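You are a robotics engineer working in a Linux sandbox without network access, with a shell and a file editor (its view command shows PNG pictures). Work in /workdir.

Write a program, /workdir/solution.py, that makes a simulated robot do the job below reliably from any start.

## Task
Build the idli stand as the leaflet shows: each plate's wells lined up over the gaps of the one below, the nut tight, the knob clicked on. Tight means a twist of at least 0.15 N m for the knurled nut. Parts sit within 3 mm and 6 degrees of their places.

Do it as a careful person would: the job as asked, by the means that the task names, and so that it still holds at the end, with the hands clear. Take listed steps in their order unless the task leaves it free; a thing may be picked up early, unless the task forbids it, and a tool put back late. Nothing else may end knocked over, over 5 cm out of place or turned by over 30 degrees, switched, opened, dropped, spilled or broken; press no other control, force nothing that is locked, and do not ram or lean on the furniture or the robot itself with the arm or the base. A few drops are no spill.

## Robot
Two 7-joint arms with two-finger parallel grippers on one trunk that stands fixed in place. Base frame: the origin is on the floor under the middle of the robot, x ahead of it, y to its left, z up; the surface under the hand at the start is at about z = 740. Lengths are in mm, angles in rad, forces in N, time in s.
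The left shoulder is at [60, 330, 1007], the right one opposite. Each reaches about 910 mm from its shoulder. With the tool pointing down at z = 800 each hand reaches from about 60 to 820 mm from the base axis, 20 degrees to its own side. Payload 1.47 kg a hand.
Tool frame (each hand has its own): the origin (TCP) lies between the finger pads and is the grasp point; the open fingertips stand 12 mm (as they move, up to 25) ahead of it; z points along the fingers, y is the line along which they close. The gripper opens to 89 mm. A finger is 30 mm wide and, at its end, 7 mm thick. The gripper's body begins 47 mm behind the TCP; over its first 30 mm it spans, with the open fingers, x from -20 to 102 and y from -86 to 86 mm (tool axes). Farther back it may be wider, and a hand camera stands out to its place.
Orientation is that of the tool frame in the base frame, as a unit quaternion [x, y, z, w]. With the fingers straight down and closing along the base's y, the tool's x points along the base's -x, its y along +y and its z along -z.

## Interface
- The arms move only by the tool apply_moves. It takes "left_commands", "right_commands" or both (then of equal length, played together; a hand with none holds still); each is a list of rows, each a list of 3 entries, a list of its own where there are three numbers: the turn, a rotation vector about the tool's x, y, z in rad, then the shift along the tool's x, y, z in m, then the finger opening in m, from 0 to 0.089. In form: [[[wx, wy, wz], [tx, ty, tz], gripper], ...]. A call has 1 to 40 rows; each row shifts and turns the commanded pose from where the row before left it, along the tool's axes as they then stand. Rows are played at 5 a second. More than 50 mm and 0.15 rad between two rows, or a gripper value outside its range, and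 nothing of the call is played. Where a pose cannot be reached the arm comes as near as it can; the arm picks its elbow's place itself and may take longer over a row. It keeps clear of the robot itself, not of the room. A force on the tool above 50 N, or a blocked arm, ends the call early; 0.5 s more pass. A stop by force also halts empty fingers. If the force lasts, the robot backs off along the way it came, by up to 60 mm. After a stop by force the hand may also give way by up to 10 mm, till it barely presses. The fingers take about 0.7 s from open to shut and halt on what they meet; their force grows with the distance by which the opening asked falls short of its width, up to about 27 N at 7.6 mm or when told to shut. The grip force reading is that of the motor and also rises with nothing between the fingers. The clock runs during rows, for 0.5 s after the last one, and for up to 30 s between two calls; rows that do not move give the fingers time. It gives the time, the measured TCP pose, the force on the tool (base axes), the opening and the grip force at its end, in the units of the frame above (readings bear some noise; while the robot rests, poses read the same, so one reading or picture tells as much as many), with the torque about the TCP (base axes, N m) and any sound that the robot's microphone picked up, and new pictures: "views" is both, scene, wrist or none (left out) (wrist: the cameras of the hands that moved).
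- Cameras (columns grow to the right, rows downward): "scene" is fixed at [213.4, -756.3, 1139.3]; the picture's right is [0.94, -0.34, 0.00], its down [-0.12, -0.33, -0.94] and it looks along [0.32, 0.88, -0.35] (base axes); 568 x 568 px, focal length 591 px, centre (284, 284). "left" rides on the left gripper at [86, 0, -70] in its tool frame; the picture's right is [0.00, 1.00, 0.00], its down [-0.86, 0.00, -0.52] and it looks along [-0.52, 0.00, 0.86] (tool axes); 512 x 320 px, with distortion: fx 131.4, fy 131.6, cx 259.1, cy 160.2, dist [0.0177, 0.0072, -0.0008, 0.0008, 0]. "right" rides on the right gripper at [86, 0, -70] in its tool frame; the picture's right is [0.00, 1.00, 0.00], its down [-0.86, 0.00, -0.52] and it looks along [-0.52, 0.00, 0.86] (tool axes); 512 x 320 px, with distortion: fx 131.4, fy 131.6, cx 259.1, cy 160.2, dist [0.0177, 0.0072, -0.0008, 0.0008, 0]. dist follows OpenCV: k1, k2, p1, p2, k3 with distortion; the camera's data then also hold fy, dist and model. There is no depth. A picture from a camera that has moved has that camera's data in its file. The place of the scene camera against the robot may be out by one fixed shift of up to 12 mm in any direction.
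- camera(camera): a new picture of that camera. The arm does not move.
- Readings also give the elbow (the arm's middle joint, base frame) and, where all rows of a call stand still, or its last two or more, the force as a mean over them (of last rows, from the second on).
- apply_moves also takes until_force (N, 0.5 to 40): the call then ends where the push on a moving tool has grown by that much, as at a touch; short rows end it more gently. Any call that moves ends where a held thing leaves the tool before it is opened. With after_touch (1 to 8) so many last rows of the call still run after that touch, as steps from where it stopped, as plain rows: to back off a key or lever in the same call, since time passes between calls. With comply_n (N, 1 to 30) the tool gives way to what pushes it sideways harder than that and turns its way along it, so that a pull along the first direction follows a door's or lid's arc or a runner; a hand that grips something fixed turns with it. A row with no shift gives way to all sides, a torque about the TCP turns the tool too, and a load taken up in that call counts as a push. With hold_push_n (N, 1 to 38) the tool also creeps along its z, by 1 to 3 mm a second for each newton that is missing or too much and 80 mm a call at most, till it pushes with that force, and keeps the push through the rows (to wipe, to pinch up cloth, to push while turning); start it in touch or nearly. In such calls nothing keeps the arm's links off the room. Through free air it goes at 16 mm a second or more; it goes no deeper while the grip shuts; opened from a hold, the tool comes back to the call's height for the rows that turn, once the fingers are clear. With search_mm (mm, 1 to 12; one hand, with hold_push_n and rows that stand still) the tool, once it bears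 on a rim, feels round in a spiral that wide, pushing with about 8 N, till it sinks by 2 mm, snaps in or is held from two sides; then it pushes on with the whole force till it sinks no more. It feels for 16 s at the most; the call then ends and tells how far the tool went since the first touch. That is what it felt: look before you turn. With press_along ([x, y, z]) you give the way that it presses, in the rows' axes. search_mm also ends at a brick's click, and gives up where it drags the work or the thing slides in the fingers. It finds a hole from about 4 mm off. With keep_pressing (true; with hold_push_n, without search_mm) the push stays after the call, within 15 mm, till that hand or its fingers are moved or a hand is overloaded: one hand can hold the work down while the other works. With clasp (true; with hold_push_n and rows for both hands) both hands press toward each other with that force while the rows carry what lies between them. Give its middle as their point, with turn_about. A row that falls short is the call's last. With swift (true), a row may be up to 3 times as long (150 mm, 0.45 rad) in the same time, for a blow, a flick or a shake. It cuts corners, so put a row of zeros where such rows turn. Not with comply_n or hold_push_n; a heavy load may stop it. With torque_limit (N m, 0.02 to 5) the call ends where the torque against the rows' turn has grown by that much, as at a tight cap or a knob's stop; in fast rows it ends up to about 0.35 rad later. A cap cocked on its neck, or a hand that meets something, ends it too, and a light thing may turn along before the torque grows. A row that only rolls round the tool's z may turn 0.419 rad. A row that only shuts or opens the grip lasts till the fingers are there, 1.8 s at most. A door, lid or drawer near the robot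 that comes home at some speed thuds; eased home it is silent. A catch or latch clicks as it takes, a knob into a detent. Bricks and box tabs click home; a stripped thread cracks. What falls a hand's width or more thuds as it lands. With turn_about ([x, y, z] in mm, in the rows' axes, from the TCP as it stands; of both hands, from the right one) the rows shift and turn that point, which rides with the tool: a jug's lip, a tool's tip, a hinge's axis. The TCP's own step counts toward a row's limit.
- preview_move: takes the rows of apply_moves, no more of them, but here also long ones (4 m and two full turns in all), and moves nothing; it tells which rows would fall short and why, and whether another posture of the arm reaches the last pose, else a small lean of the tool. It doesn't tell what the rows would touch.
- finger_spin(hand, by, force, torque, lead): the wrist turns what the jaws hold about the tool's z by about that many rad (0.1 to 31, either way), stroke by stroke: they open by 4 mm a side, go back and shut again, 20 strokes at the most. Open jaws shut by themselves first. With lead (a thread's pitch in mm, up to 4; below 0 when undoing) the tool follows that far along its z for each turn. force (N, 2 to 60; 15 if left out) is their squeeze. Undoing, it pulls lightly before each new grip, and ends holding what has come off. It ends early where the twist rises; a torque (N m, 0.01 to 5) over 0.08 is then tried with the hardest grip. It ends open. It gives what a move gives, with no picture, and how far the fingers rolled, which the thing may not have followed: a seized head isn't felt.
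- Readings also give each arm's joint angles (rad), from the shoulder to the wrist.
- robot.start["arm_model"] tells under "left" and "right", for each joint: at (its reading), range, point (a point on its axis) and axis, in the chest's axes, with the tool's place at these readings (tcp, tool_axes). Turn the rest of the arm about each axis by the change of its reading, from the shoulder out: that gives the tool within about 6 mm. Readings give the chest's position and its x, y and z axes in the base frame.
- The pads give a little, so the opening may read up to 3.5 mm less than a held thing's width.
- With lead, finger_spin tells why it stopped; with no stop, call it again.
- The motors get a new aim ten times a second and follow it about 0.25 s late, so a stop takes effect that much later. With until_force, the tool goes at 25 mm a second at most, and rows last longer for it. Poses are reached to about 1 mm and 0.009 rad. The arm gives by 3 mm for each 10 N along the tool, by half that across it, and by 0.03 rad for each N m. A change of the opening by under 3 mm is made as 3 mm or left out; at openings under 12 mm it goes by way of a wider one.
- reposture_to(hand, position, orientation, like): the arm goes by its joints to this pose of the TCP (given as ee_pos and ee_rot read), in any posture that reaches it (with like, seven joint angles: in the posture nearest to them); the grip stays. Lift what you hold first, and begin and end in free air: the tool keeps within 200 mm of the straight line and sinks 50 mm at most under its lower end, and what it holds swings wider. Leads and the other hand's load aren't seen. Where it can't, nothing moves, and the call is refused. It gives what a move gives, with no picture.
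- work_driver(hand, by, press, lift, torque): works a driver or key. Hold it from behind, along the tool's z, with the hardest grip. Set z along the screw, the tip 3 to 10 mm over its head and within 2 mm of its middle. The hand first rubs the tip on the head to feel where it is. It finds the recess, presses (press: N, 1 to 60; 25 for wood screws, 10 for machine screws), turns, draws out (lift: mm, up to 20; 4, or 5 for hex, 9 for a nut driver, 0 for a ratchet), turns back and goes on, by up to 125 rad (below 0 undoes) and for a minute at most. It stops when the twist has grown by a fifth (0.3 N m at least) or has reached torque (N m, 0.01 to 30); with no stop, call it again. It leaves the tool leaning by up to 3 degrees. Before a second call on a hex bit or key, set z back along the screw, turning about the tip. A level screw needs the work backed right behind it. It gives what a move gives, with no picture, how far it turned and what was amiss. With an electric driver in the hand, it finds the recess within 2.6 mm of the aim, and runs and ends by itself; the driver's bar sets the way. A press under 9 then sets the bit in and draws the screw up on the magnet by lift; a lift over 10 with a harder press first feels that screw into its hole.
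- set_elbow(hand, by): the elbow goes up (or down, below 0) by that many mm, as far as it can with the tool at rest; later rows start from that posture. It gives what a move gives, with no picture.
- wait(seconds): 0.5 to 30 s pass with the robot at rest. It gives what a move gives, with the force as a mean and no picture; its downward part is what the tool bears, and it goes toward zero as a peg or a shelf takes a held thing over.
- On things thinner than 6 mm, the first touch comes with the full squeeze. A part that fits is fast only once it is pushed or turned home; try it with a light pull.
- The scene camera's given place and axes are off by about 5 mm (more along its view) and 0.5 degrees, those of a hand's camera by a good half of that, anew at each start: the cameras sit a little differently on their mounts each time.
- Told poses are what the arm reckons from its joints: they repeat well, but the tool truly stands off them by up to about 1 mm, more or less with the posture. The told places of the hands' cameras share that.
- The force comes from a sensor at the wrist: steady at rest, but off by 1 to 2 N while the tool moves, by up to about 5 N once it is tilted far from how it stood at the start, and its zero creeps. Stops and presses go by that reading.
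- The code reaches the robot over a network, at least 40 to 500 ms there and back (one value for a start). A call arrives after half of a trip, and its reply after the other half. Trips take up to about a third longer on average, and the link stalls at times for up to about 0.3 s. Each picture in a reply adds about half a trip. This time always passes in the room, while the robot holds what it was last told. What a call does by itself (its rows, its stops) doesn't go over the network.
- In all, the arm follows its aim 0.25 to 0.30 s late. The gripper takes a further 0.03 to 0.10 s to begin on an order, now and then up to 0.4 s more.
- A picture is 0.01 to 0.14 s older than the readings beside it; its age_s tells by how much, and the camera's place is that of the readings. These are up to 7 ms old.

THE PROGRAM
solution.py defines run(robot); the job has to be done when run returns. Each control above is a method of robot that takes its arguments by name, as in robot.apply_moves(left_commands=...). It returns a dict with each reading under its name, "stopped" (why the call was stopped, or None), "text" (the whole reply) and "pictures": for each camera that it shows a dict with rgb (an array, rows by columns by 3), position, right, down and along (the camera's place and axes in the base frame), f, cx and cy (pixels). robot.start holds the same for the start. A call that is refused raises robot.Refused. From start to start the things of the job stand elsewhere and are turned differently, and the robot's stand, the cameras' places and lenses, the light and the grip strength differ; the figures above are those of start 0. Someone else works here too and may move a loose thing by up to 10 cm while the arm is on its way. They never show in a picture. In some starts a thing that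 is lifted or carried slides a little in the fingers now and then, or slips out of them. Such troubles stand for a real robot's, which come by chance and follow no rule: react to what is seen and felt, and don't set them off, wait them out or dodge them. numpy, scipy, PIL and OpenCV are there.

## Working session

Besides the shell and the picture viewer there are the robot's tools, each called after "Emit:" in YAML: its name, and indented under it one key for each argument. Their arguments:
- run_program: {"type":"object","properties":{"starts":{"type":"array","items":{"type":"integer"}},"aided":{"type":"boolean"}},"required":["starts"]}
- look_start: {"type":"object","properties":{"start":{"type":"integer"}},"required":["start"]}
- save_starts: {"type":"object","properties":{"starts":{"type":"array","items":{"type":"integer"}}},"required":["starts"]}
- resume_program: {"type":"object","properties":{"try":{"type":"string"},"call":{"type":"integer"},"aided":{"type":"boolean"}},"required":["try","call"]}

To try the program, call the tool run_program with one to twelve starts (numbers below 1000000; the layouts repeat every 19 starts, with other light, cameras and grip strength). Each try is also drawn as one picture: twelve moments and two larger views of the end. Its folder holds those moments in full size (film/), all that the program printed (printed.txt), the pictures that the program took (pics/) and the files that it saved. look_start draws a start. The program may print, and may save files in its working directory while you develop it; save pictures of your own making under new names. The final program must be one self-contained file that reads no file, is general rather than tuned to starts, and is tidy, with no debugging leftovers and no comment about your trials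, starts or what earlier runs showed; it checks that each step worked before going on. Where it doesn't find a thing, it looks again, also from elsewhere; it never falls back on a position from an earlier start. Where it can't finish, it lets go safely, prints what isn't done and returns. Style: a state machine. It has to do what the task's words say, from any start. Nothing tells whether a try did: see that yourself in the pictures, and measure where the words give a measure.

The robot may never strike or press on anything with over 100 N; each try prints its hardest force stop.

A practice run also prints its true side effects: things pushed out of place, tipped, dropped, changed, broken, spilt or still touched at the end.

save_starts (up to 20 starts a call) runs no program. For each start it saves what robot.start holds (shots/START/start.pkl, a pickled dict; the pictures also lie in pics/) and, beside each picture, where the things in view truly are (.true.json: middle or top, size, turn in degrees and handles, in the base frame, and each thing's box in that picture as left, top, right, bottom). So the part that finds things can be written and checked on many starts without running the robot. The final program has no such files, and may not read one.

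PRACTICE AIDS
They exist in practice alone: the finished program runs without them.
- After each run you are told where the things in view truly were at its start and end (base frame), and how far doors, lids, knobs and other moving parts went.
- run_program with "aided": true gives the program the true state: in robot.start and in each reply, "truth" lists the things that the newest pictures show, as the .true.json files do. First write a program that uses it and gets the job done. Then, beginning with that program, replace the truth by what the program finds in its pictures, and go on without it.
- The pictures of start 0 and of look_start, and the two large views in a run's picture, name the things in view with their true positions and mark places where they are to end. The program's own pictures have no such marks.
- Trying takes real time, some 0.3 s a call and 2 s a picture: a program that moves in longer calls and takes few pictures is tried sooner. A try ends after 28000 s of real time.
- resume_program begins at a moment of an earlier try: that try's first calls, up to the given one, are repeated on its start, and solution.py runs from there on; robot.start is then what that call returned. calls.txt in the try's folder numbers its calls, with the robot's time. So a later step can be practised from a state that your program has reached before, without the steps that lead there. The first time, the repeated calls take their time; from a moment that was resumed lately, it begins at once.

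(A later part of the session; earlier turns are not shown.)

```bash
cd /workdir/dev; cat m0_head.py m1_arm.py m3_view.py m3_fit.py m3_shape.py
```

```text
"""Builds the idli stand: five plates and spacers in turn, the hood, the nut and the knob.

The hand cameras survey the table, then measure each part and the rod from close by.  A part
is taken with the fingers leaning, so that the rod passes the palm as the part goes down it.

Lengths are in mm and angles in rad.  A pose is a 4 x 4 matrix in the base frame.  The frame
of a part has its z along the bore and its origin at the lower mouth of the bore.
"""
from copy import copy
from dataclasses import dataclass, field, replace
from enum import Enum, auto
from functools import partial
from itertools import combinations, product

import cv2
import numpy as np
from scipy import ndimage
from scipy.spatial.transform import Rotation

DEG = np.pi / 180
UP = np.array([0.0, 0.0, 1.0])
SIDES = {"left": 1, "right": -1}

TABLE_Z = 740.0
BOARD_Z = TABLE_Z + 9
BOSS_Z = TABLE_Z + 26
ROD_TOP = TABLE_Z + 184
ROD_RADIUS = 3.9
FOOT_RADIUS = 58.0
LEAFLET_WIDTH, LEAFLET_HEIGHT, LEAFLET_LEAN = 420.0, 265.0, 33 * DEG


class Trouble(Exception):
    """A step did not work."""


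# ------------------------------------------------------------------------------------ poses

def turn(axis, angle):
    """Rotation(s) about the x, y or z axis."""
    angle = np.asarray(angle, float)
    i, j = {"x": (1, 2), "y": (2, 0), "z": (0, 1)}[axis]
    out = np.tile(np.eye(4), angle.shape + (1, 1))
    out[..., i, i] = out[..., j, j] = np.cos(angle)
    out[..., j, i] = np.sin(angle)
    out[..., i, j] = -np.sin(angle)
    return out


def shift(x, y, z):
    out = np.eye(4)
    out[:3, 3] = x, y, z
    return out


def twist(step):
    """The pose for a shift (three numbers) and a rotation vector (three more)."""
    out = shift(*step[:3])
    out[:3, :3] = Rotation.from_rotvec(step[3:]).as_matrix()
    return out


def apply(pose, points):
    return np.asarray(points) @ np.swapaxes(pose[..., :3, :3], -1, -2) + pose[..., None, :3, 3]


def placed(pose, position):
    out = pose.copy()
    out[:3, 3] = position
    return out


def moved(pose, offset):
    return placed(pose, pose[:3, 3] + offset)


def unit(vectors):
    return vectors / np.maximum(np.linalg.norm(vectors, axis=-1, keepdims=True), 1e-9)


def heading(angle):
    return np.array([np.cos(angle), np.sin(angle), 0.0])


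def bearing(vector):
    return np.arctan2(vector[1], vector[0])


def wrap(angle, period=2 * np.pi):
    return (angle + period / 2) % period - period / 2


def tilt_of(pose):
    return np.arccos(np.clip(pose[2, 2], -1, 1))


def swing(start, end):
    """The least rotation that takes one direction into another."""
    axis = np.cross(start, end)
    return twist(np.r_[0, 0, 0, unit(axis) * np.arctan2(np.linalg.norm(axis), np.dot(start, end))])


def levelled(pose):
    return placed(swing(pose[:3, 2], UP) @ pose, pose[:3, 3])


def yaw_of(pose):
    return bearing(levelled(pose)[:3, 0])


def apart(one, other):
    """The distance and the angle between two poses."""
    change = np.linalg.inv(one) @ other
    return np.linalg.norm(change[:3, 3]), Rotation.from_matrix(change[:3, :3]).magnitude()


def blend(start, end, count):
    """So many even steps from one pose to another, the first pose left out."""
    share = np.arange(1, count + 1)[:, None] / count
    spin = Rotation.from_matrix(start[:3, :3].T @ end[:3, :3]).as_rotvec()
    out = np.tile(np.eye(4), (count, 1, 1))
    out[:, :3, :3] = start[:3, :3] @ Rotation.from_rotvec(share * spin).as_matrix()
    out[:, :3, 3] = start[:3, 3] + share * (end[:3, 3] - start[:3, 3])
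    return out


def hand_pose(facing, lean):
    """Fingers down, the camera behind them, their tips swung forward by lean."""
    return turn("z", facing) @ turn("y", np.pi - lean)


def facing_of(tool):
    return bearing(tool[:3, 1]) - np.pi / 2


def ring(radius, z, count):
    angle = np.arange(count) * 2 * np.pi / count
    return np.stack([radius * np.cos(angle), radius * np.sin(angle), np.full(count, z)], -1)


# ------------------------------------------------------------------------------------- arms

UPPER_ARM = np.array([52.5, 0.0, 293.0])
FOREARM = np.array([-77.5, 0.0, 342.5])
WRIST_OFFSET = np.array([-76.0, 0.0, 97.0])
FLANGE_TO_TOOL = shift(0, 0, 149.8) @ turn("z", np.pi)
STRAIGHT_ELBOW = np.arctan2(UPPER_ARM[0], UPPER_ARM[2]) - np.arctan2(FOREARM[0], FOREARM[2])
FINGER_HALF_WIDTH = 15.0


def finger_reach(opening):
    """How far the fingertips stand ahead of the tool's origin."""
    return np.interp(opening, (20, 30, 40, 60, 89), (25.5, 25.2, 24.3, 21.3, 12.6))


def gripper_balls(opening):
    """Balls (x, y, z, radius) that fill out the gripper, in its own axes."""
    tip, side = finger_reach(opening), opening / 2
    balls = []
    for sign in (-1, 1):
        for x in (-11.5, 0, 11.5):
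            balls += [(x, sign * (side + 3.5), tip - z, 3.5) for z in (3.5, 12)]
        balls += [(x, sign * (side + 7), tip - z, 8) for x in (-8, 8) for z in (24, 42)]
        balls += [(0, sign * (side + 38), -52, 13), (0, sign * 28, -70, 26), (0, sign * 18, -115, 36)]
    balls += [(-42, 0, -102, 19), (-42, 0, -120, 19), (88, 0, -84, 20), (60, 0, -115, 14), (0, 0, -170, 48)]
    return np.array(balls, float)


class Kinematics:
    """The model of one arm, for many postures at a time."""

    def __init__(self, start, side):
        model = start["arm_model"][side]
        self.shoulder = np.add(start["chest position"], model["point"][0])
        self.roll = np.sign(model["axis"][0][2])
        self.limits = np.array(model["range"])
        self.limits[3] = STRAIGHT_ELBOW + 0.1, self.limits[3, 1] - 0.1

    def frames(self, q):
        """The frames of the seven joints, and the tool's pose."""
        pose, joints = shift(*self.shoulder), []
        for i, link in enumerate((None, None, None, UPPER_ARM, FOREARM, None, WRIST_OFFSET)):
            if link is not None:
                pose = pose @ shift(*link)
            pose = pose @ (turn("y", q[..., i]) if i % 2 else turn("z", self.roll * q[..., i]))
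            joints.append(pose)
        return np.stack(joints, -3), pose @ FLANGE_TO_TOOL

    def jacobian(self, joints, tool):
        axes = np.where(np.arange(7)[:, None] % 2, joints[..., :3, 1], self.roll * joints[..., :3, 2])
        levers = (tool[..., None, :3, 3] - joints[..., :3, 3]) / 500
        return np.swapaxes(np.concatenate([np.cross(axes, levers), axes], -1), -1, -2)

    def postures(self, tool, count):
        """The easiest few postures that reach a pose."""
        q7 = np.tile(np.linspace(-2.9, 2.9, 59), 2)
        hand = tool @ np.linalg.inv(FLANGE_TO_TOOL) @ turn("z", -self.roll * q7) @ shift(*-WRIST_OFFSET)
        span = hand[:, :3, 3] - self.shoulder
        upper, fore = np.linalg.norm(UPPER_ARM), np.linalg.norm(FOREARM)
        with np.errstate(invalid="ignore", divide="ignore"):
            bend = np.arccos(((span ** 2).sum(1) - upper ** 2 - fore ** 2) / (2 * upper * fore))
            q4 = bend + STRAIGHT_ELBOW
            local = unit(UPPER_ARM @ turn("y", q4)[:, :3, :3] + FOREARM)
            seen = np.einsum("nji,nj->ni", hand[:, :3, :3], unit(span))
            spread = np.arccos(local[:, 2] / np.hypot(seen[:, 0], seen[:, 2]))
        q6 = wrap(np.repeat([1, -1], len(q7) // 2) * spread - np.arctan2(seen[:, 0], seen[:, 2]))
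        before = hand @ turn("y", -q6)
        seen = np.einsum("nji,nj->ni", before[:, :3, :3], span)
        q5 = wrap(np.arctan2(local[:, 1], local[:, 0]) - np.arctan2(seen[:, 1], seen[:, 0]))
        top = before @ turn("z", -q5) @ turn("y", -q4)
        q1, q3 = np.arctan2(top[:, 1, 2], top[:, 0, 2]), np.arctan2(top[:, 2, 1], -top[:, 2, 0])
        q2 = np.arccos(np.clip(top[:, 2, 2], -1, 1))
        flip = np.abs(q1) + np.abs(q3) > np.pi
        q = np.stack([self.roll * wrap(q1 + np.pi * flip), np.where(flip, -q2, q2),
                      self.roll * wrap(q3 + np.pi * flip), q4, self.roll * q5, q6, q7], -1)
        q = q[np.isfinite(q).all(1)]
        strain, best = self.strain(q), []
        for i in np.argsort(strain):
            if strain[i] < 1 and len(best) < count and all(np.abs(q[i] - b).max() > 0.4 for b in best):
                best.append(q[i])
        return best

    def follow(self, q, paths):
        """The postures along tool paths when the joints move least, and each path's worst miss."""
        track, miss = [], np.zeros(len(q))
        for goal in np.swapaxes(paths, 0, 1):
            for _ in range(5):
                joints, tool = self.frames(q)
                spin = np.cross(tool[:, :3, :3], goal[:, :3, :3], axis=1).sum(2) / 2
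                error = np.hstack([(goal[:, :3, 3] - tool[:, :3, 3]) / 500, spin])
                if np.abs(error).max() < 1e-3:
                    break
                jac = self.jacobian(joints, tool)
                pull = np.linalg.solve(jac @ np.swapaxes(jac, 1, 2) + 1e-4 * np.eye(6), error[..., None])
                q = np.clip(q + (jac * pull).sum(1), *self.limits.T)
            track.append(q)
            miss = np.maximum(miss, np.linalg.norm(error, axis=1))
        return np.stack(track, 1), miss

    def strain(self, q):
        """About 0 in an easy posture; 1 at a joint's end, a singularity or a low elbow."""
        joints, tool = self.frames(q)
        margin = np.minimum(q - self.limits[:, 0], self.limits[:, 1] - q).min(-1)
        jac = self.jacobian(joints, tool)
        weakest = np.sqrt(np.abs(np.linalg.eigvalsh(jac @ np.swapaxes(jac, -1, -2))[..., 0]))
        span = unit(joints[..., 4, :3, 3] - self.shoulder)
        upright = (unit(np.cross(span, joints[..., 3, :3, 3] - self.shoulder)) * unit(np.cross(span, UP))).sum(-1)
        return (np.maximum(0, (0.5 - margin) / 0.46) ** 2 + np.maximum(0, (0.2 - weakest) / 0.17) ** 2
                + 0.8 * (1 - upright))

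    def link_balls(self, q):
        """The middles of balls of radius 65 that fill out the forearm and the wrist."""
        joints, _ = self.frames(q)
        elbow, wrist, flange = (joints[..., i, :3, 3] for i in (3, 4, 6))
        return np.stack([elbow, flange, (wrist + flange) / 2]
                        + [wrist + share * (elbow - wrist) for share in (0, 0.2, 0.4, 0.7)], -2)


# ---------------------------------------------------------------------------------- pictures

MOUNT = shift(86, 0, -69.5) @ turn("y", -31.15 * DEG) @ turn("z", np.pi / 2)

# Edges of the open gripper as its camera sees them: two ends in the tool's axes, for the side y > 0.
GRIPPER_EDGES = np.array([
    [(-14.6, 44.4, 6.0), (-14.6, 44.4, -20.0)],
    [(10.0, 44.5, 12.1), (-10.0, 44.5, 12.1)],
    [(14.9, 51.5, -2.0), (14.9, 51.5, 9.0)],
    [(14.4, 46.8, 11.9), (14.4, 49.0, 11.9)],
    [(7.3, 67.4, -35.9), (7.6, 74.1, -43.1)],
    [(24.2, 1.3, -45.6), (23.9, 18.0, -45.5)]])


def gripper_solids(opening):
    """The corners of convex pieces that hold the gripper."""
    side, tip = opening / 2, finger_reach(opening)
    finger = [(x, y, z) for x in (-16, 16) for y, z in
              ((side - 1, tip + 1), (side + 8, tip + 1), (side - 1, tip - 42), (side + 11, tip - 42))]
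    link = [(x, y, z) for x in (-16, 20) for y, z in
            ((side, tip - 40), (side + 28, tip - 44), (side + 34, tip - 70), (50, -85), (10, -70))]
    body = [(x, y, z) for x in (0, 26) for y, z in ((0, -45), (45, -45), (45, -75), (0, -75))]
    return [np.multiply(corners, (1, sign, 1)) for corners in (finger, link, body) for sign in (1, -1)]


class View:
    """One picture of a hand camera, and where it was taken from."""

    def __init__(self, picture, tool, mount, opening):
        self.tool, self.pose = tool, tool @ mount
        self.rgb = cv2.GaussianBlur(picture["rgb"].astype(np.float32), (0, 0), 0.6)
        self.focal = np.array([picture["f"], picture["fy"]])
        self.centre = np.array([picture["cx"], picture["cy"]])
        self.distortion = picture["dist"]
        self.open = np.ones(self.rgb.shape[:2], np.float32)
        for corners in gripper_solids(opening):
            self.hide(apply(tool, corners))

    @property
    def eye(self):
        return self.pose[:3, 3]

    def project(self, points):
        local = (points - self.eye) @ self.pose[:3, :3]
        x, y = np.moveaxis(np.clip(local[..., :2] / np.maximum(local[..., 2:], 1e-3), -4, 4), -1, 0)
        k1, k2, p1, p2, k3 = self.distortion
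        r2 = x * x + y * y
        gain = 1 + r2 * (k1 + r2 * (k2 + r2 * k3))
        return self.centre + self.focal * np.stack([x * gain + 2 * p1 * x * y + p2 * (r2 + 2 * x * x),
                                                    y * gain + 2 * p2 * x * y + p1 * (r2 + 2 * y * y)], -1)

    def glare(self):
        """From 0 to 1, how far each pixel lies in a wide patch that is too bright to show its colour."""
        blown = (self.rgb[..., 1] > 248).astype(np.float32)
        return np.clip(4 * cv2.GaussianBlur(blown, (0, 0), 14) - 0.8, 0, 1)

    def hide(self, corners):
        """Marks the pixels that a convex solid covers as of no use."""
        ahead = corners[(corners - self.eye) @ self.pose[:3, 2] > 1]
        if len(ahead) > 2:
            pixels = np.round(self.project(ahead).clip(-2000, 2000)).astype(np.int32)
            cv2.fillConvexPoly(self.open, cv2.convexHull(pixels), 0)


def sample(image, pixels):
    """The values of an image at a grid of pixels; zero outside it."""
    if not pixels.size:
        return np.zeros(pixels.shape[:2] + image.shape[2:], np.float32)
    return cv2.remap(image, pixels.astype(np.float32), None, cv2.INTER_LINEAR, borderMode=cv2.BORDER_CONSTANT)


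# ------------------------------------------------------------------------- fitting outlines

OPPONENT = np.array([[0.33, 0.33, 0.33], [0.9, -0.9, 0.0], [0.0, -0.7, 0.7]], np.float32).T
PIXEL_STEP = 0.5


class Edges:
    """The edges that a picture shows across an outline, within some pixels of it."""

    def __init__(self, view, pose, outline, reach):
        points, tangents = outline(apply(np.linalg.inv(pose), [view.eye])[0])
        pixels = view.project(apply(pose, points))
        along = unit(view.project(apply(pose, points + 0.1 * tangents)) - pixels)
        normal = along[:, ::-1] * [1, -1]
        self.offsets = np.arange(-reach, reach + 0.01, PIXEL_STEP)
        line = pixels[:, None] + np.arange(-reach - 1, reach + 1.01, PIXEL_STEP)[:, None] * normal[:, None]
        colour = sum(sample(view.rgb, line + step * along[:, None]) for step in (-0.8, 0, 0.8)) / 3
        slope = np.linalg.norm((colour[:, 2:] - colour[:, :-2]) @ OPPONENT, axis=2)
        slope /= colour.mean((1, 2))[:, None] + 25
        before, here, after = slope[:, :-2], slope[:, 1:-1], slope[:, 2:]
        in_sight = ndimage.minimum_filter1d(sample(view.open, line), 5)[:, 2:-2] > 0.99
        peaks = in_sight & (here > before) & (here >= after)
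        seen = in_sight[:, len(self.offsets) // 2]
        moves = np.array([view.project(apply(pose @ twist(step), points)) - pixels for step in 1e-3 * np.eye(6)])
        self.strength = (peaks * here ** 2 / (here ** 2 + 0.05 ** 2))[seen]
        self.weight = (peaks * np.sqrt(here))[seen]
        bend = np.maximum(4 * here - 2 * before - 2 * after, 1e-6)
        self.places = (self.offsets + PIXEL_STEP * (after - before) / bend)[seen]
        self.jacobian = 1e3 * (moves * normal).sum(2).T[seen]
        self.pixels, self.normal = pixels[seen], normal[seen]

    def nearest(self, tolerance):
        """For each point of the outline, the offset of its edge and how far that can be trusted."""
        closeness = np.exp(-0.5 * np.clip(self.places / tolerance, -9, 9) ** 2)
        best = np.arange(len(closeness)), (closeness * self.strength * self.weight).argmax(1)
        trust = (closeness * self.strength)[best]
        return self.places[best] * (trust > 0), trust


def support(outline, pose, views, tolerance=1.0):
    """For each view, the share of an outline that lies on edges."""
    edges = [Edges(view, pose, outline, 3) for view in views]
    return np.array([e.nearest(tolerance)[1].sum() / (len(e.jacobian) + 3) for e in edges])


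def likeliest_step(edges, spread):
    """The change of pose that puts an outline on the most edges, by narrowing random draws."""
    table = ndimage.gaussian_filter1d(np.vstack([e.strength for e in edges]), 0.9 / PIXEL_STEP, mode="constant")
    table = np.pad(table, ((0, 0), (1, 1)))
    jacobian = np.vstack([e.jacobian for e in edges]) / PIXEL_STEP
    dice, rows = np.random.default_rng(0), np.arange(len(table))
    best = np.zeros((1, 6))
    for scale in (1, 0.4, 0.2, 0.1):
        draws = best[dice.integers(len(best), size=1500)] + scale * spread * dice.normal(size=(1500, 6))
        steps = np.vstack([best, draws])
        columns = np.clip(np.rint(steps @ jacobian.T).astype(int) + table.shape[1] // 2, 0, table.shape[1] - 1)
        score = table[rows, columns].mean(1) - 0.0008 * ((steps / np.maximum(spread, 1e-9)) ** 2).sum(1)
        best = steps[np.argsort(-score)[:40]]
    return best[0]


def fit(outline, pose, views, spread):
    """The pose near a guess at which an outline lies on edges, and for each view the share that does.

    spread tells how far the guess may be out along and about its own axes."""
    spread, total = np.asarray(spread, float), np.zeros(6)
    for scale, reach in ((1, 14), (0.35, 6)):
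        edges = [Edges(view, pose, outline, reach) for view in views]
        if sum(len(e.jacobian) for e in edges) < 10:
            return pose, np.zeros(len(views))
        step = likeliest_step(edges, scale * spread)
        pose, total = pose @ twist(step), total + step
    for tolerance in (1.2, 1.0, 0.8, 0.8):
        edges = [Edges(view, pose, outline, 3) for view in views]
        offset, trust = map(np.concatenate, zip(*[e.nearest(tolerance) for e in edges]))
        jacobian = np.vstack([e.jacobian for e in edges]) * spread
        weighted = jacobian.T * trust / 0.7 ** 2
        pull = weighted @ offset - total / np.maximum(spread, 1e-9)
        step = spread * np.linalg.solve(weighted @ jacobian + np.eye(6), pull)
        pose, total = pose @ twist(step), total + step
    return pose, support(outline, pose, views)


def best_fit(fits):
    return max(fits, key=lambda found: found[1].mean())


def segments(ends, spacing):
    """Points along straight edges, and their directions."""
    pieces = [np.linspace(a, b, int(np.linalg.norm(b - a) / spacing) + 2) for a, b in ends]
    return np.vstack(pieces), np.vstack([np.tile(unit(p[-1] - p[0]), (len(p), 1)) for p in pieces])


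def calibrate(views):
    """A camera's true seat on the gripper, from the edges of the open fingers in its pictures."""
    views = [copy(view) for view in views]
    for view in views:
        view.pose, view.open = MOUNT, np.pad(np.ones_like(view.open)[2:-2, 2:-2], 2)
    edges = segments(apply(np.linalg.inv(MOUNT), np.vstack([GRIPPER_EDGES, GRIPPER_EDGES * [1, -1, 1]])), 1.0)
    seen_at, _ = fit(lambda eye: edges, MOUNT, views, [1.8, 1.8, 3.6, 0.004, 0.004, 0.004])
    return MOUNT @ np.linalg.inv(seen_at) @ MOUNT


# ------------------------------------------------------------------------------------- parts

@dataclass(frozen=True)
class Shape:
    """A solid round the z axis, as far as it makes edges in a picture."""
    cylinders: tuple = ()       # (radius, bottom, top)
    circles: tuple = ()         # (distance from the axis, direction, z, radius) of holes and wells
    beads: tuple = ()           # (radius, z, half the thickness) of rolled rims

    def __add__(self, other):
        return Shape(self.cylinders + other.cylinders, self.circles + other.circles, self.beads + other.beads)

    def raised(self, height):
        return Shape(tuple((radius, bottom + height, top + height) for radius, bottom, top in self.cylinders),
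                     tuple((far, way, z + height, radius) for far, way, z, radius in self.circles),
                     tuple((radius, z + height, half) for radius, z, half in self.beads))

    def hides(self, points, eye):
        rays = eye - points
        nearest = -(points[:, :2] * rays[:, :2]).sum(1) / np.maximum((rays[:, :2] ** 2).sum(1), 1e-9)
        hidden = np.zeros(len(points), bool)
        for radius, bottom, top in self.cylinders:
            faces = np.array([[bottom + 0.1], [top - 0.1]])
            enter, leave = np.sort(np.clip((faces - points[:, 2]) / (rays[:, 2] + 1e-9), 0, 1), 0)
            passing = points + np.clip(nearest, enter, leave)[:, None] * rays
            hidden |= (leave > enter) & (np.hypot(passing[:, 0], passing[:, 1]) < radius - 0.05)
        return hidden

    def __call__(self, eye):
        """Points of the edges that an eye sees, and their directions."""
        spacing = max(np.linalg.norm(eye) / 100, 1.0)

        def circle(radius, z):
            points = ring(radius, z, int(np.clip(5 * radius / spacing, 8, 120)))
            return points, unit(np.cross(UP, points))

        pieces = []
        for radius, bottom, top in self.cylinders:
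            pieces += [circle(radius, z) for z in ((top,) if top - bottom < 1 else (bottom, top))]
            if top - bottom > 4:
                spread = np.arccos(radius / max(np.hypot(*eye[:2]), radius))
                sides = turn("z", np.arctan2(eye[1], eye[0]) + np.array([spread, -spread]))
                pieces.append(segments(apply(sides, [(radius, 0, bottom + 1.5), (radius, 0, top - 1.5)]), spacing))
        for distance, direction, z, radius in self.circles:
            points, tangents = circle(radius, z)
            pieces.append((points + distance * heading(direction), tangents))
        for radius, z, half in self.beads:
            points, tangents = circle(radius, z)
            pieces.append((points + half * np.sign(eye[2] - z) * unit(np.cross(tangents, eye - points)), tangents))
        points, tangents = map(np.vstack, zip(*pieces))
        seen = ~self.hides(points, eye)
        return points[seen], tangents[seen]


def tube(radius, bore, bottom, top):
    return Shape(((radius, bottom, top),), ((0, 0, top, bore), (0, 0, bottom, bore)))


@dataclass(frozen=True)
class Kind:
    """The measures of one sort of part."""
    name: str
    radius: float       # of its widest outline
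    width: float        # where the fingers take it
    length: float       # of the bore
    hang: float         # how far it reaches below the bore
    grip_z: float       # where the fingertips end
    shape: Shape
    rim_z: float        # the height of its widest outline
    underside: Shape = Shape()


WELL_PITCH = 120 * DEG
WELLS = Shape(circles=tuple((40.3, k * WELL_PITCH, 1.25, 25.5) for k in range(3)))
STEAM_HOLES = Shape(circles=tuple((far, (k + 0.5) * WELL_PITCH + aside * DEG, 1.25, 2.4) for k in range(3)
                                  for far, aside in ((41.8, 0), (55.3, 8.3), (55.3, -8.3))))
HUB = Shape(((10.1, 1.6, 10.9),), ((0, 0, 10.9, 4.3),))
RIM = Shape(beads=((70.0, 0.0, 0.8),))
PLATE_FACE = Shape(beads=((69.8, 0.9, 1.0),)) + WELLS + STEAM_HOLES
FOOT = Shape(((FOOT_RADIUS, TABLE_Z + 3.5, TABLE_Z + 4), (10.0, BOSS_Z - 10, BOSS_Z)))

PLATE = Kind("plate", 71.0, 20.0, 11.0, 9.0, 3.0, HUB + PLATE_FACE, 0.9, PLATE_FACE)
HOOD = Kind("hood", 71.0, 20.0, 11.0, 9.0, 4.0, HUB + Shape(((70.6, -8.5, -8.0),)), -8.3, RIM.raised(-8.3))
SPACER = Kind("spacer", 10.0, 20.0, 13.0, 0.0, 2.0, tube(9.85, 4.4, 0.2, 12.8), 6.5)
NUT = Kind("nut", 14.0, 28.0, 12.0, 0.0, 2.5, tube(13.8, 3.9, 0.3, 11.7), 6.0)
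KNOB = Kind("knob", 17.0, 34.0, 31.0, 0.0, 15.0, Shape(((9.3, 0.0, 17.0), (16.5, 17.0, 28.5)), ((0, 0, 0, 4.0),)), 23.0)
STEPS = (PLATE, SPACER) * 5 + (HOOD, NUT, KNOB)
THREAD_START_Z = ROD_TOP - 20           # where the nut rests before it is turned
SHOULDER_Z = ROD_TOP - 31               # where the rod gets thicker, and a part may catch
KNOB_REST_Z = ROD_TOP - 10.6            # where the knob rests before it is pressed


def about_middle(kind, rotation):
    return shift(0, 0, kind.length / 2) @ rotation @ shift(0, 0, -kind.length / 2)


@dataclass(eq=False)
class Part:
    kind: Kind
    pose: np.ndarray
    measured: bool = False                          # from close by
    doubt: float = 0.0                              # that it is what it seemed from above
    blocked: list = field(default_factory=list)     # facings in which taking it failed
    top: np.ndarray = field(default_factory=lambda: np.zeros(3))    # where the nut's upper end points, once felt

    @property
    def middle(self):
        return apply(self.pose, [[0, 0, self.kind.length / 2]])[0]

    @property
    def lowest(self):
        kind = self.kind
        rims = [ring(radius, z, 16) for radius, *ends in kind.shape.cylinders for z in ends]
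        if kind is PLATE:
            rims += [ring(40, -kind.hang, 16), ring(kind.radius, 0, 16)]
        return apply(self.pose, np.vstack(rims))[:, 2].min()

    @property
    def lying(self):
        """Whether it is a small part on its side."""
        return not self.kind.hang and abs(self.pose[2, 2]) < 0.5

    @property
    def overturned(self):
        return (self.pose[2, 2] < 0 or self.top[2] < -0.5) and not self.lying and self.kind is not SPACER

    @property
    def flipped(self):
        """The frame that it would have with its ends swapped."""
        return self.pose @ about_middle(self.kind, turn("x", np.pi))

    @property
    def rim(self):
        """The frame in the middle of a disc's rim, with z on its upper side."""
        return self.pose @ shift(0, 0, self.kind.rim_z) @ turn("x", np.pi * self.overturned)

    def put(self, pose, measured=True):
        """The part as it is known once a hand has put it somewhere."""
        return Part(self.kind, pose, measured, top=pose[:3, 2] * np.linalg.norm(self.top))

    def frame_like(self, other):
        """Of the frames that the part's symmetry allows, the one nearest to another."""
        if self.kind is PLATE:
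            return self.pose @ turn("z", np.rint(bearing(self.pose[:3, :3].T @ other[:3, 0]) / WELL_PITCH) * WELL_PITCH)
        axis = self.pose[:3, 2] * (np.sign(self.pose[:3, 2] @ other[:3, 2]) if self.kind in (SPACER, NUT) else 1)
        return placed(swing(other[:3, 2], axis) @ other, self.middle - axis * self.kind.length / 2)

    def pillars(self):
        """Upright cylinders (x, y, radius, top) that hold the part."""
        kind, (x, y, z), slope = self.kind, self.middle, np.sin(tilt_of(self.pose))
        if kind.hang:
            return [(x, y, kind.radius + 1, z + kind.radius * slope + 15 * self.overturned),
                    (x, y, 12, z + kind.length / 2 + 2)]
        return [(x, y, kind.radius + 1 + 2 * slope, z + kind.length / 2 + 1 + 5 * slope)]
```

```bash
cd /workdir/dev; cat m3_find.py m2_hand.py
```

```text
# ---------------------------------------------------------------------------- finding things

CELL = 2.5
MAP_X, MAP_Y = np.arange(200, 970, CELL), np.arange(-500, 760, CELL)


class Ground:
    """Maps of what lies at one height, fused from pictures taken from above.

    Colours are judged against the table's own green, which takes out each camera's cast."""

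    def __init__(self, views, z):
        self.points = np.stack(np.meshgrid(MAP_X, MAP_Y, [z], indexing="ij"), -1)[:, :, 0]
        total, weights = 0.0, 1e-6
        for view in views:
            pixels = view.project(self.points)
            seen = sample(view.open, pixels) > 0.99
            glare = sample(view.glare(), pixels)
            if (seen & (glare < 0.1)).sum() < 1000:
                continue
            red, green, blue = np.moveaxis(np.log(sample(view.rgb, pixels) + 12), -1, 0)
            tints = np.stack([red - green, blue - green, (red + green + blue) / 3], -1)
            shown = tints[seen & (glare < 0.1)]
            table = np.median(shown[shown[:, 0] <= np.percentile(shown[:, 0], 20)], 0)
            red, blue, light = np.moveaxis(tints - table, -1, 0)
            grey = 0.6 * red + 0.8 * blue
            layers = np.clip([(grey - 0.03) / 0.07 * (red < 0.4), (-grey - 0.1) / 0.15, (-light - 0.3) / 0.4,
                              (red - blue - 0.3) / 0.1 * (np.abs(grey) < 0.14), (red - 0.38) / 0.1 * (grey > 0)], 0, 1)
            rays = np.moveaxis(self.points - view.eye, -1, 0)
            weight = seen * 0.002 ** glare * (300 / np.linalg.norm(rays, axis=0)) ** 6
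            total, weights = total + weight * np.vstack([layers, rays / rays[2]]), weights + weight
        self.seen = np.pad((weights > 1e-3)[3:-3, 3:-3], 3).astype(np.float32)
        self.steel, self.brass, self.dark, wood, self.cloth, *self.sight = (total / weights).astype(np.float32)
        self.floor = np.where(self.mean(wood, 0, 8) > 0.45, BOARD_Z, TABLE_Z)

    def mean(self, layer, inner, outer, share=0.6):
        """A layer's mean over a ring round each cell; it fades where less than a share of that was seen."""
        cells = np.arange(-int(outer / CELL), int(outer / CELL) + 1)
        distance = CELL * np.hypot(cells[:, None], cells)
        kernel = ((distance >= inner) & (distance <= outer)).astype(np.float32)
        return (cv2.filter2D(layer * self.seen, -1, kernel)
                / np.maximum(cv2.filter2D(self.seen, -1, kernel), share * kernel.sum()))

    def blobs(self, score, least, apart):
        """The places where a score peaks, the best first."""
        score, found = cv2.GaussianBlur(score, (0, 0), 0.8), []
        while score.max() > least:
            found.append(self.points[np.unravel_index(score.argmax(), score.shape)])
            score[np.linalg.norm(self.points - found[-1], axis=-1) < apart] = 0
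        return found

    def discs(self, radius):
        return self.blobs(self.mean(self.steel, radius - 10, radius) - self.mean(self.steel, radius, radius + 10)
                          - (1 - self.mean(self.steel, 0, radius - 10)), 0.18, 30)

    def spots(self, layer, least):
        return self.blobs(self.mean(layer, 0, 8) - self.mean(layer, 15, 22), least, 18)

    def at(self, layer, points):
        cells = (np.asarray(points)[..., :2] - [MAP_X[0], MAP_Y[0]]) / CELL
        return ndimage.map_coordinates(layer, np.moveaxis(cells, -1, 0), order=0, mode="nearest")

    def standing(self, kind, place):
        """A small part that shows at a place of the map, upright on the table or on a board."""
        floor = np.median(self.at(self.floor, place + ring(kind.radius + 10, 0, 15)))
        sight = np.array([self.at(layer, [place])[0] for layer in self.sight])
        middle = place + sight * (floor + 0.65 * kind.length - place[2])
        return Part(kind, shift(*middle[:2], floor))


def find_leaflet(views):
    """The frame at the middle of the leaflet's lower edge, x to its back; None if not seen."""
    ground, best = Ground(views, TABLE_Z + 3), (0.7, None)
    along = np.arange(-LEAFLET_WIDTH / 2, LEAFLET_WIDTH / 2, 2 * CELL)
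    for yaw in np.arange(-20, 21) * DEG:
        kernel = np.zeros((101, 191), np.float32)
        for back, sign in ((6, 1), (12, 1), (-6, -1), (-12, -1)):
            cells = np.rint((back * heading(yaw) + along[:, None] * heading(yaw + np.pi / 2)) / CELL).astype(int)
            kernel[cells[:, 0] + 50, cells[:, 1] + 95] += sign / (2 * len(along))
        score = cv2.filter2D(ground.steel, -1, kernel, borderType=cv2.BORDER_REPLICATE)
        if score.max() > best[0]:
            best = score.max(), shift(*ground.points[np.unravel_index(score.argmax(), score.shape)]) @ turn("z", yaw)
    return best[1]


def near_views(views, point, count=3):
    """The views that show a point best."""
    def worth(view):
        pixels = view.project(point + ring(25, 0, 8))
        return sample(view.open, pixels[None]).mean() / np.linalg.norm(view.eye - point) ** 2
    return sorted(views, key=worth)[-count:]


def best_yaw(pose, views, height=0.0):
    """A plate's frame, turned so that its wells lie on the most edges."""
    outline = (WELLS + STEAM_HOLES).raised(height)
    return max(pose @ turn("z", np.arange(0, WELL_PITCH, 4 * DEG)),
               key=lambda turned: support(outline, turned, views, 1.5).mean())


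def plate_below(eye):
    """The edges of the wells and holes that show of a plate under the one at the origin."""
    pair = Shape(((PLATE.radius + 0.5, 0.0, 0.9),)) + (WELLS + STEAM_HOLES).raised(-PLATE.length - SPACER.length)
    points, tangents = pair(eye)
    return points[points[:, 2] < -5], tangents[points[:, 2] < -5]


def measure_disc(guesses, views):
    """A disc near the best guess at its rim: the share of the rim and of the wells that show, and the disc
    taken as a plate and as the hood."""
    views, close = near_views(views, guesses[0][:3, 3], 5), near_views(views, guesses[0][:3, 3])
    rims = [fit(RIM, guess, close, [3, 3, 4, 0.07, 0.07, 0]) for guess in guesses]
    rim, _ = max(rims, key=lambda found: found[1].mean() - 0.1 * tilt_of(found[0]))
    plate, _ = fit(PLATE.shape, best_yaw(rim @ shift(0, 0, -PLATE.rim_z), close), close, [2, 2, 1, 0.03, 0.03, 0.04])
    hood, _ = fit(HOOD.shape, rim @ shift(0, 0, -HOOD.rim_z), close, [2, 2, 2, 0.04, 0.04, 0])
    shown = np.sort(support(RIM, rim, views))[1:].mean()
    return shown, support(WELLS, plate, close).max(), Part(PLATE, plate), Part(HOOD, hood)


def edge_planes(view, points):
    """For a grid in space, the planes in which a picture shows edges through it, as 3 x 3 tensors."""
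    colour = view.rgb @ OPPONENT / (cv2.blur(view.rgb.mean(2), (7, 7))[..., None] + 25)
    slopes = np.stack(np.gradient(colour, axis=(1, 0)), -1)
    tensor = cv2.GaussianBlur((np.swapaxes(slopes, -1, -2) @ slopes).reshape(*colour.shape[:2], 4), (0, 0), 0.8)
    tensor *= (cv2.erode(view.open, np.ones((5, 5))) / (tensor[..., 0] + tensor[..., 3] + 0.04 ** 2))[..., None]
    pixels = view.project(points).astype(np.float32)
    moves = np.stack(np.gradient(pixels, axis=(0, 1, 2)), -1)
    moves /= np.linalg.norm(moves, axis=(-1, -2), keepdims=True) + 1e-6
    seen = sample(tensor, pixels.reshape(len(pixels), -1, 2)).reshape(*points.shape[:3], 2, 2)
    return np.swapaxes(moves, -1, -2) @ seen @ moves


def leaning_rims(views, centre, in_air):
    """The likeliest frames for the rim of a disc that rests near the stand, at whatever tilt."""
    step = 5.0
    across, reach = np.arange(-56, 57) * step, int(PLATE.radius / step) + 1
    points = centre + np.stack(np.meshgrid(across, across, TABLE_Z + step * np.arange(36), indexing="ij"), -1)
    planes = sum(edge_planes(view, points) for view in views).reshape(*points.shape[:3], 9) * in_air(points)[..., None]
    rim, inner, found = ring(PLATE.radius - 1, 0, 24), across[reach:-reach], []
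    for tilt in np.arange(0, 82, 9) * DEG:
        for pose in turn("z", np.linspace(0, 2 * np.pi, int(40 * np.sin(tilt)) + 1, endpoint=False)) @ turn("y", tilt):
            cells = np.rint(apply(pose, rim) / step).astype(int)
            first = np.array([reach, reach, -cells[:, 2].min()])
            score = sum(planes[i:i + len(inner), j:j + len(inner), k:k + 7]
                        @ (np.eye(3) - 2.5 * np.outer(way, way)).astype(np.float32).ravel()
                        for (i, j, k), way in zip(first + cells, apply(pose, unit(np.cross(UP, rim)))))
            score[np.hypot(inner[:, None], inner) < 55] = 0
            for cell in np.argwhere((score == ndimage.maximum_filter(score, 9)) & (score > 0.6 * score.max())):
                found.append((score[tuple(cell)], placed(pose, points[tuple(first + cell)])))
    best = []
    for _, pose in sorted(found, key=lambda entry: -entry[0]):
        if len(best) < 6 and all(np.linalg.norm((pose - other)[:3, 2:] * [70, 1]) > 25 for other in best):
            best.append(pose)
    return best


def find_discs(ground, views, wanted, fallen):
    """The plates and the hood, of those that lie flat and the fallen; one under another is to be left till later."""
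    tips = [shift(0, 0, 10) @ turn("z", way * DEG) @ turn("y", 0.2) for way in (0, 90, 180, 270)]
    flat = [measure_disc([shift(*place) @ guess for guess in [np.eye(4), shift(0, 0, -8)] + tips], views)
            for place in ground.discs(PLATE.radius)[:12]]
    best = []
    for shown, wells, plate, hood in sorted(flat + fallen, key=lambda found: -found[0]):
        if shown > 0.3 and all(np.linalg.norm(plate.middle - other.middle) > 45 for _, other, _ in best):
            plate.doubt = hood.doubt = 3 * max(0.0, 0.58 - shown)
            best.append((wells, plate, hood))
    best = sorted(best[:sum(kind.hang > 0 for kind in wanted)], key=lambda found: found[0])
    discs = [hood if n == 0 and (wells < 0.45 or PLATE not in wanted) else plate
             for n, (wells, plate, hood) in enumerate(best)]
    for one, other in combinations(discs, 2):
        if np.linalg.norm((one.middle - other.middle)[:2]) < 2 * PLATE.radius - 12:
            min(one, other, key=lambda disc: disc.middle[2] + 30 * tilt_of(disc.pose)).doubt += 1.5
    return discs


def find_parts(ground, views, wanted, fallen):
    """The loose parts in pictures from above."""
    parts = find_discs(ground, views, wanted, fallen)
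    parts += [ground.standing(SPACER, place) for place in ground.spots(ground.brass, 0.15)]
    steel = ground.steel.copy()
    for part in parts:
        steel[np.linalg.norm((ground.points - part.middle)[..., :2], axis=-1) < part.kind.radius + 4] = 0
    crowded = ground.mean(np.maximum(steel, 2 * ground.cloth), 23, 31, 0.3)
    score = ground.mean(steel, 0, 8) - 2.5 * crowded - 0.3 * (1 - ground.mean(ground.seen, 23, 31, 1))
    places = ground.blobs(score, 0.3, 32)[:5] if KNOB in wanted else []
    bulks = [ground.at(ground.mean(steel + 1.5 * ground.dark, 0, 18), [place])[0] for place in places]
    black = np.clip(sum(bulks[:2]) / 2, 0.9, 1.35) if NUT in wanted else -1
    for place, bulk in zip(places, bulks):
        parts.append(ground.standing(KNOB if bulk > black else NUT, place))
        parts[-1].doubt = 2.5 * max(0.0, 0.75 - ground.at(score, [place])[0])
    return parts


def measure_big(part, views):
    """A disc's pose from close pictures, and the share of its outline that each of them shows."""
    kind, spin = part.kind, 0.01 * (part.kind is PLATE)

    def settle(outline, rim):
        pose, _ = fit(outline, rim @ shift(0, 0, -kind.rim_z), views, [3, 3, 4, 0.05, 0.05, 3 * spin])
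        return fit(outline, pose, views, [1.5, 1.5, 2, 0.03, 0.03, 2 * spin])

    if part.measured and part.overturned:
        return settle(kind.underside, part.rim @ turn("x", np.pi))
    upright = settle(kind.shape, part.rim)
    if kind is PLATE and not part.measured:
        upright = best_fit([upright, settle(kind.shape, Part(kind, best_yaw(upright[0], views)).rim)])
    if fit(HUB, upright[0], views, [1, 1, 1, 0, 0, 0])[1].mean() > 0.33:
        return upright
    return best_fit([upright, settle(kind.underside, part.rim @ turn("x", np.pi))])


def measure_small(part, views, floors, cramped):
    """The same for a small part on a floor between two heights; where it is cramped, it may lean on something."""
    kind, eye = part.kind, np.mean([view.eye for view in views], 0)
    steady = (66, 96, 180) if kind is KNOB else (90,)

    def leans(pose):
        return np.abs(tilt_of(pose) / DEG - np.array([0, *steady])).min() > 1.5

    def worth(found):
        there, tilt = Part(kind, found[0]), tilt_of(found[0])
        unlikely = 0.025 * (tilt > 3 * DEG) + (tilt > 20 * DEG and leans(found[0])) * (0.02 if cramped else 0.2)
        return (found[1].mean() - unlikely
                - 0.04 * max(floors[0] - 2.5 - there.lowest, 0) - 0.01 * np.clip(there.lowest - floors[1] - 2, 0, 8)
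                - 0.004 * max(np.linalg.norm((there.middle - part.middle)[:2]) - 6, 0))

    def resting(tip, middle, way, floor):
        pose = shift(*middle) @ tip @ shift(0, 0, -kind.length / 2)
        return moved(pose, way * (floor - Part(kind, pose).lowest) / way[2])

    def standing(offsets):
        return max((fit(kind.shape, resting(np.eye(4), part.middle + offset, UP, floor), views, [4, 4, 2.5, 0, 0, 0])
                    for offset in offsets for floor in set(floors)), key=worth)

    def tipped(tilts, places, spread):
        fits = [fit(kind.shape, resting(turn("z", way) @ turn("y", tilt * DEG), *place, np.mean(floors)), views, spread)
                for tilt in tilts for way in np.arange(0, 360, 25 + 600 / min(tilt, 183 - tilt)) * DEG
                for place in places]
        fits.sort(key=worth, reverse=True)
        return fits[:1] + [fit(kind.shape, pose, views, spread) for pose, _ in fits[:5]]

    leaning = leans(part.pose)
    known = fit(kind.shape, part.pose, views, [2, 2, 2, 0.05 * (part.lying or leaning), 0.05 * leaning, 0])
    if part.measured and worth(known) > 0.68:
        return known
    upright = standing(np.vstack([np.zeros(3), ring(10, 0, 4)]))
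    if worth(upright) < 0.4:
        upright = max(upright, standing(ring(19, 0, 8)), key=worth)
    upright = fit(kind.shape, upright[0], views, [2, 2, 2, 0, 0, 0])
    seen = Part(kind, upright[0]).middle
    places = (part.middle, UP), (seen, seen - eye)
    others = tipped((16, 40, 65, 90), places, [3, 3, 3, 0.12, 0.12, 0])
    for tilt in steady:
        others += tipped([tilt], places, [2, 3, 3, 0.12 * (tilt < 180), 0, 0])
    found = max([upright] + [found for found in others if tilt_of(found[0]) > 8 * DEG], key=worth)
    return known if part.measured and worth(known) > worth(found) - 0.1 else found


def measure_held(kind, expected, view):
    """Where a part lies in the fingers, and the share of its outline that the picture shows there.

    The camera sees a small part from the side, so it tells no more than its height."""
    if not kind.hang:
        return fit(kind.shape, expected, [view], [0, 0, 2, 0, 0, 0])
    spin = 0.05 * (kind is PLATE)
    closing = expected[:3, :3].T @ view.tool[:3, 1]
    steady = fit(kind.shape, expected, [view], [0, 0, 0.7, 0, 0, spin])
    spread = [3, 3, 3, 0.06, 0.06, spin] if kind is PLATE else [3, 0.3, 3, 0.005, 0.06, 0]
    swings = [twist(np.r_[0, 0, 0, angle * DEG * closing]) for angle in range(-16, 17, 8)]
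    slid = best_fit(fit(kind.shape, expected @ about_middle(kind, swung), [view], spread) for swung in swings)
    return slid if slid[1][0] > steady[1][0] + 0.12 else steady


class Arm:
    """One arm of the robot: its moves and its newest readings."""

    def __init__(self, robot, side):
        self.robot, self.side = robot, side
        self.model = Kinematics(robot.start, side)
        self.reply = robot.start
        self.aim = self.pose
        self.gap = 89.0
        self.mount = MOUNT
        self.parked = False
        self.load = None            # the kind of part that it holds
        self.heard = ""
        self.rod_offset = 0.0       # how far beyond the place where its camera sees it the rod is met

    def read(self, name):
        return np.array(self.reply[f"{self.side}_{name}"], float)

    @property
    def pose(self):
        out = shift(*self.read("ee_pos"))
        out[:3, :3] = Rotation.from_quat(self.read("ee_rot")).as_matrix()
        return out

    @property
    def joints(self):
        return self.read("joint angles")

    @property
    def opening(self):
        return float(self.read("opening"))

    def holds(self, kind):
        return self.gap == 0 and -5 < self.opening - kind.width < 3

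    def note(self, reply, aim):
        """Takes in the reply to a move, and makes sure that a held part is still there."""
        self.reply = reply
        self.aim = self.pose if reply["stopped"] else aim
        self.heard += str(reply.get("heard") or "")
        if self.load and not self.holds(self.load):
            lost, self.load = self.load, None
            raise Trouble(f"the {lost.name} has left the fingers")

    def view(self):
        picture = self.reply["pictures"][self.side]
        axes = np.transpose([picture[axis] for axis in ("right", "down", "along")])
        camera = np.eye(4)
        camera[:3, :3] = Rotation.from_matrix(axes).as_matrix()
        return View(picture, placed(camera @ np.linalg.inv(MOUNT), self.read("ee_pos")), self.mount, self.opening)

    def play(self, poses, **options):
        """Sends the tool through these poses, one row each; tells whether nothing stopped it."""
        poses = list(poses)
        while poses:
            batch, poses = poses[:40], poses[40:]
            steps = np.linalg.inv([self.aim] + batch[:-1]) @ batch
            rows = [[Rotation.from_matrix(step[:3, :3]).as_rotvec().tolist(), (step[:3, 3] / 1000).tolist(),
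                     self.gap / 1000] for step in steps]
            extra = {key: value for key, value in options.items() if key != "views" or not poses}
            self.note(self.robot.apply_moves(**{f"{self.side}_commands": rows}, **extra), batch[-1])
            if self.reply["stopped"]:
                return False
        return True

    def steps(self, keys, stride):
        poses, last = [], self.aim
        for key in keys:
            distance, angle = apart(last, key)
            poses += list(blend(last, key, int(max(distance / stride, angle / 0.11)) + 1))
            last = key
        return poses

    def move(self, *keys, stride=25.0, **options):
        """A move through free air."""
        for _ in range(2):
            poses = self.steps(keys, stride)
            if not self.play(poses + [poses[-1]] * 2, **options):
                raise Trouble(f"the {self.side} arm was stopped: {self.reply['stopped']}")
            distance, angle = apart(self.pose, self.aim)
            if distance < 3 and angle < 0.025:
                return
            self.aim, keys = self.pose, keys[-1:]
        raise Trouble(f"the {self.side} arm fell short")

    def look(self, *keys, stride=25.0):
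        self.move(*(keys or [self.aim]), stride=stride, views="wrist")
        if self.side not in self.reply["pictures"]:
            self.reply["pictures"] = self.robot.camera(camera=self.side)["pictures"]
        return self.view()

    def home_in(self, goal):
        """Comes down to a pose in three steps, making up for the arm's sideways error after each."""
        error = np.zeros(3)
        for height, stride, gain in ((6, 10, 1.0), (3, 2, 1.0), (0, 2, 0.5)):
            self.move(moved(goal, height * UP - error), stride=stride)
            error += gain * (self.pose - goal)[:3, 3] * [1, 1, 0]
        return moved(goal, -error)

    def feel(self, goal, force, stride):
        """A slow move that ends at a touch; tells whether there was one."""
        return not self.play(self.steps([goal], stride), until_force=force)

    def grip(self, gap):
        self.gap, self.load = gap, None
        self.play([self.aim] * 2)

    def take(self, kind):
        """Shuts the fingers on a part."""
        self.grip(0)
        if not self.holds(kind):
            raise Trouble(f"the fingers missed the {kind.name}")
        self.load = kind

    def spin(self, **options):
        self.reply = self.robot.finger_spin(hand=self.side, **options)
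        self.aim, self.gap = self.pose, self.opening

    def reposture(self, q):
        """Goes to a posture along the straight line between the joint angles."""
        start = self.joints
        pieces = int(np.abs(q - start).max() / 1.0) + 1
        for share in np.arange(1, pieces + 1) / pieces:
            like = start + share * (q - start)
            pose = self.model.frames(like)[1]
            self.parked = False
            self.note(self.robot.reposture_to(
                hand=self.side, position=pose[:3, 3].tolist(),
                orientation=Rotation.from_matrix(pose[:3, :3]).as_quat().tolist(), like=like.tolist()), pose)
            if self.reply["stopped"]:
                raise Trouble(f"the {self.side} arm was stopped: {self.reply['stopped']}")
```

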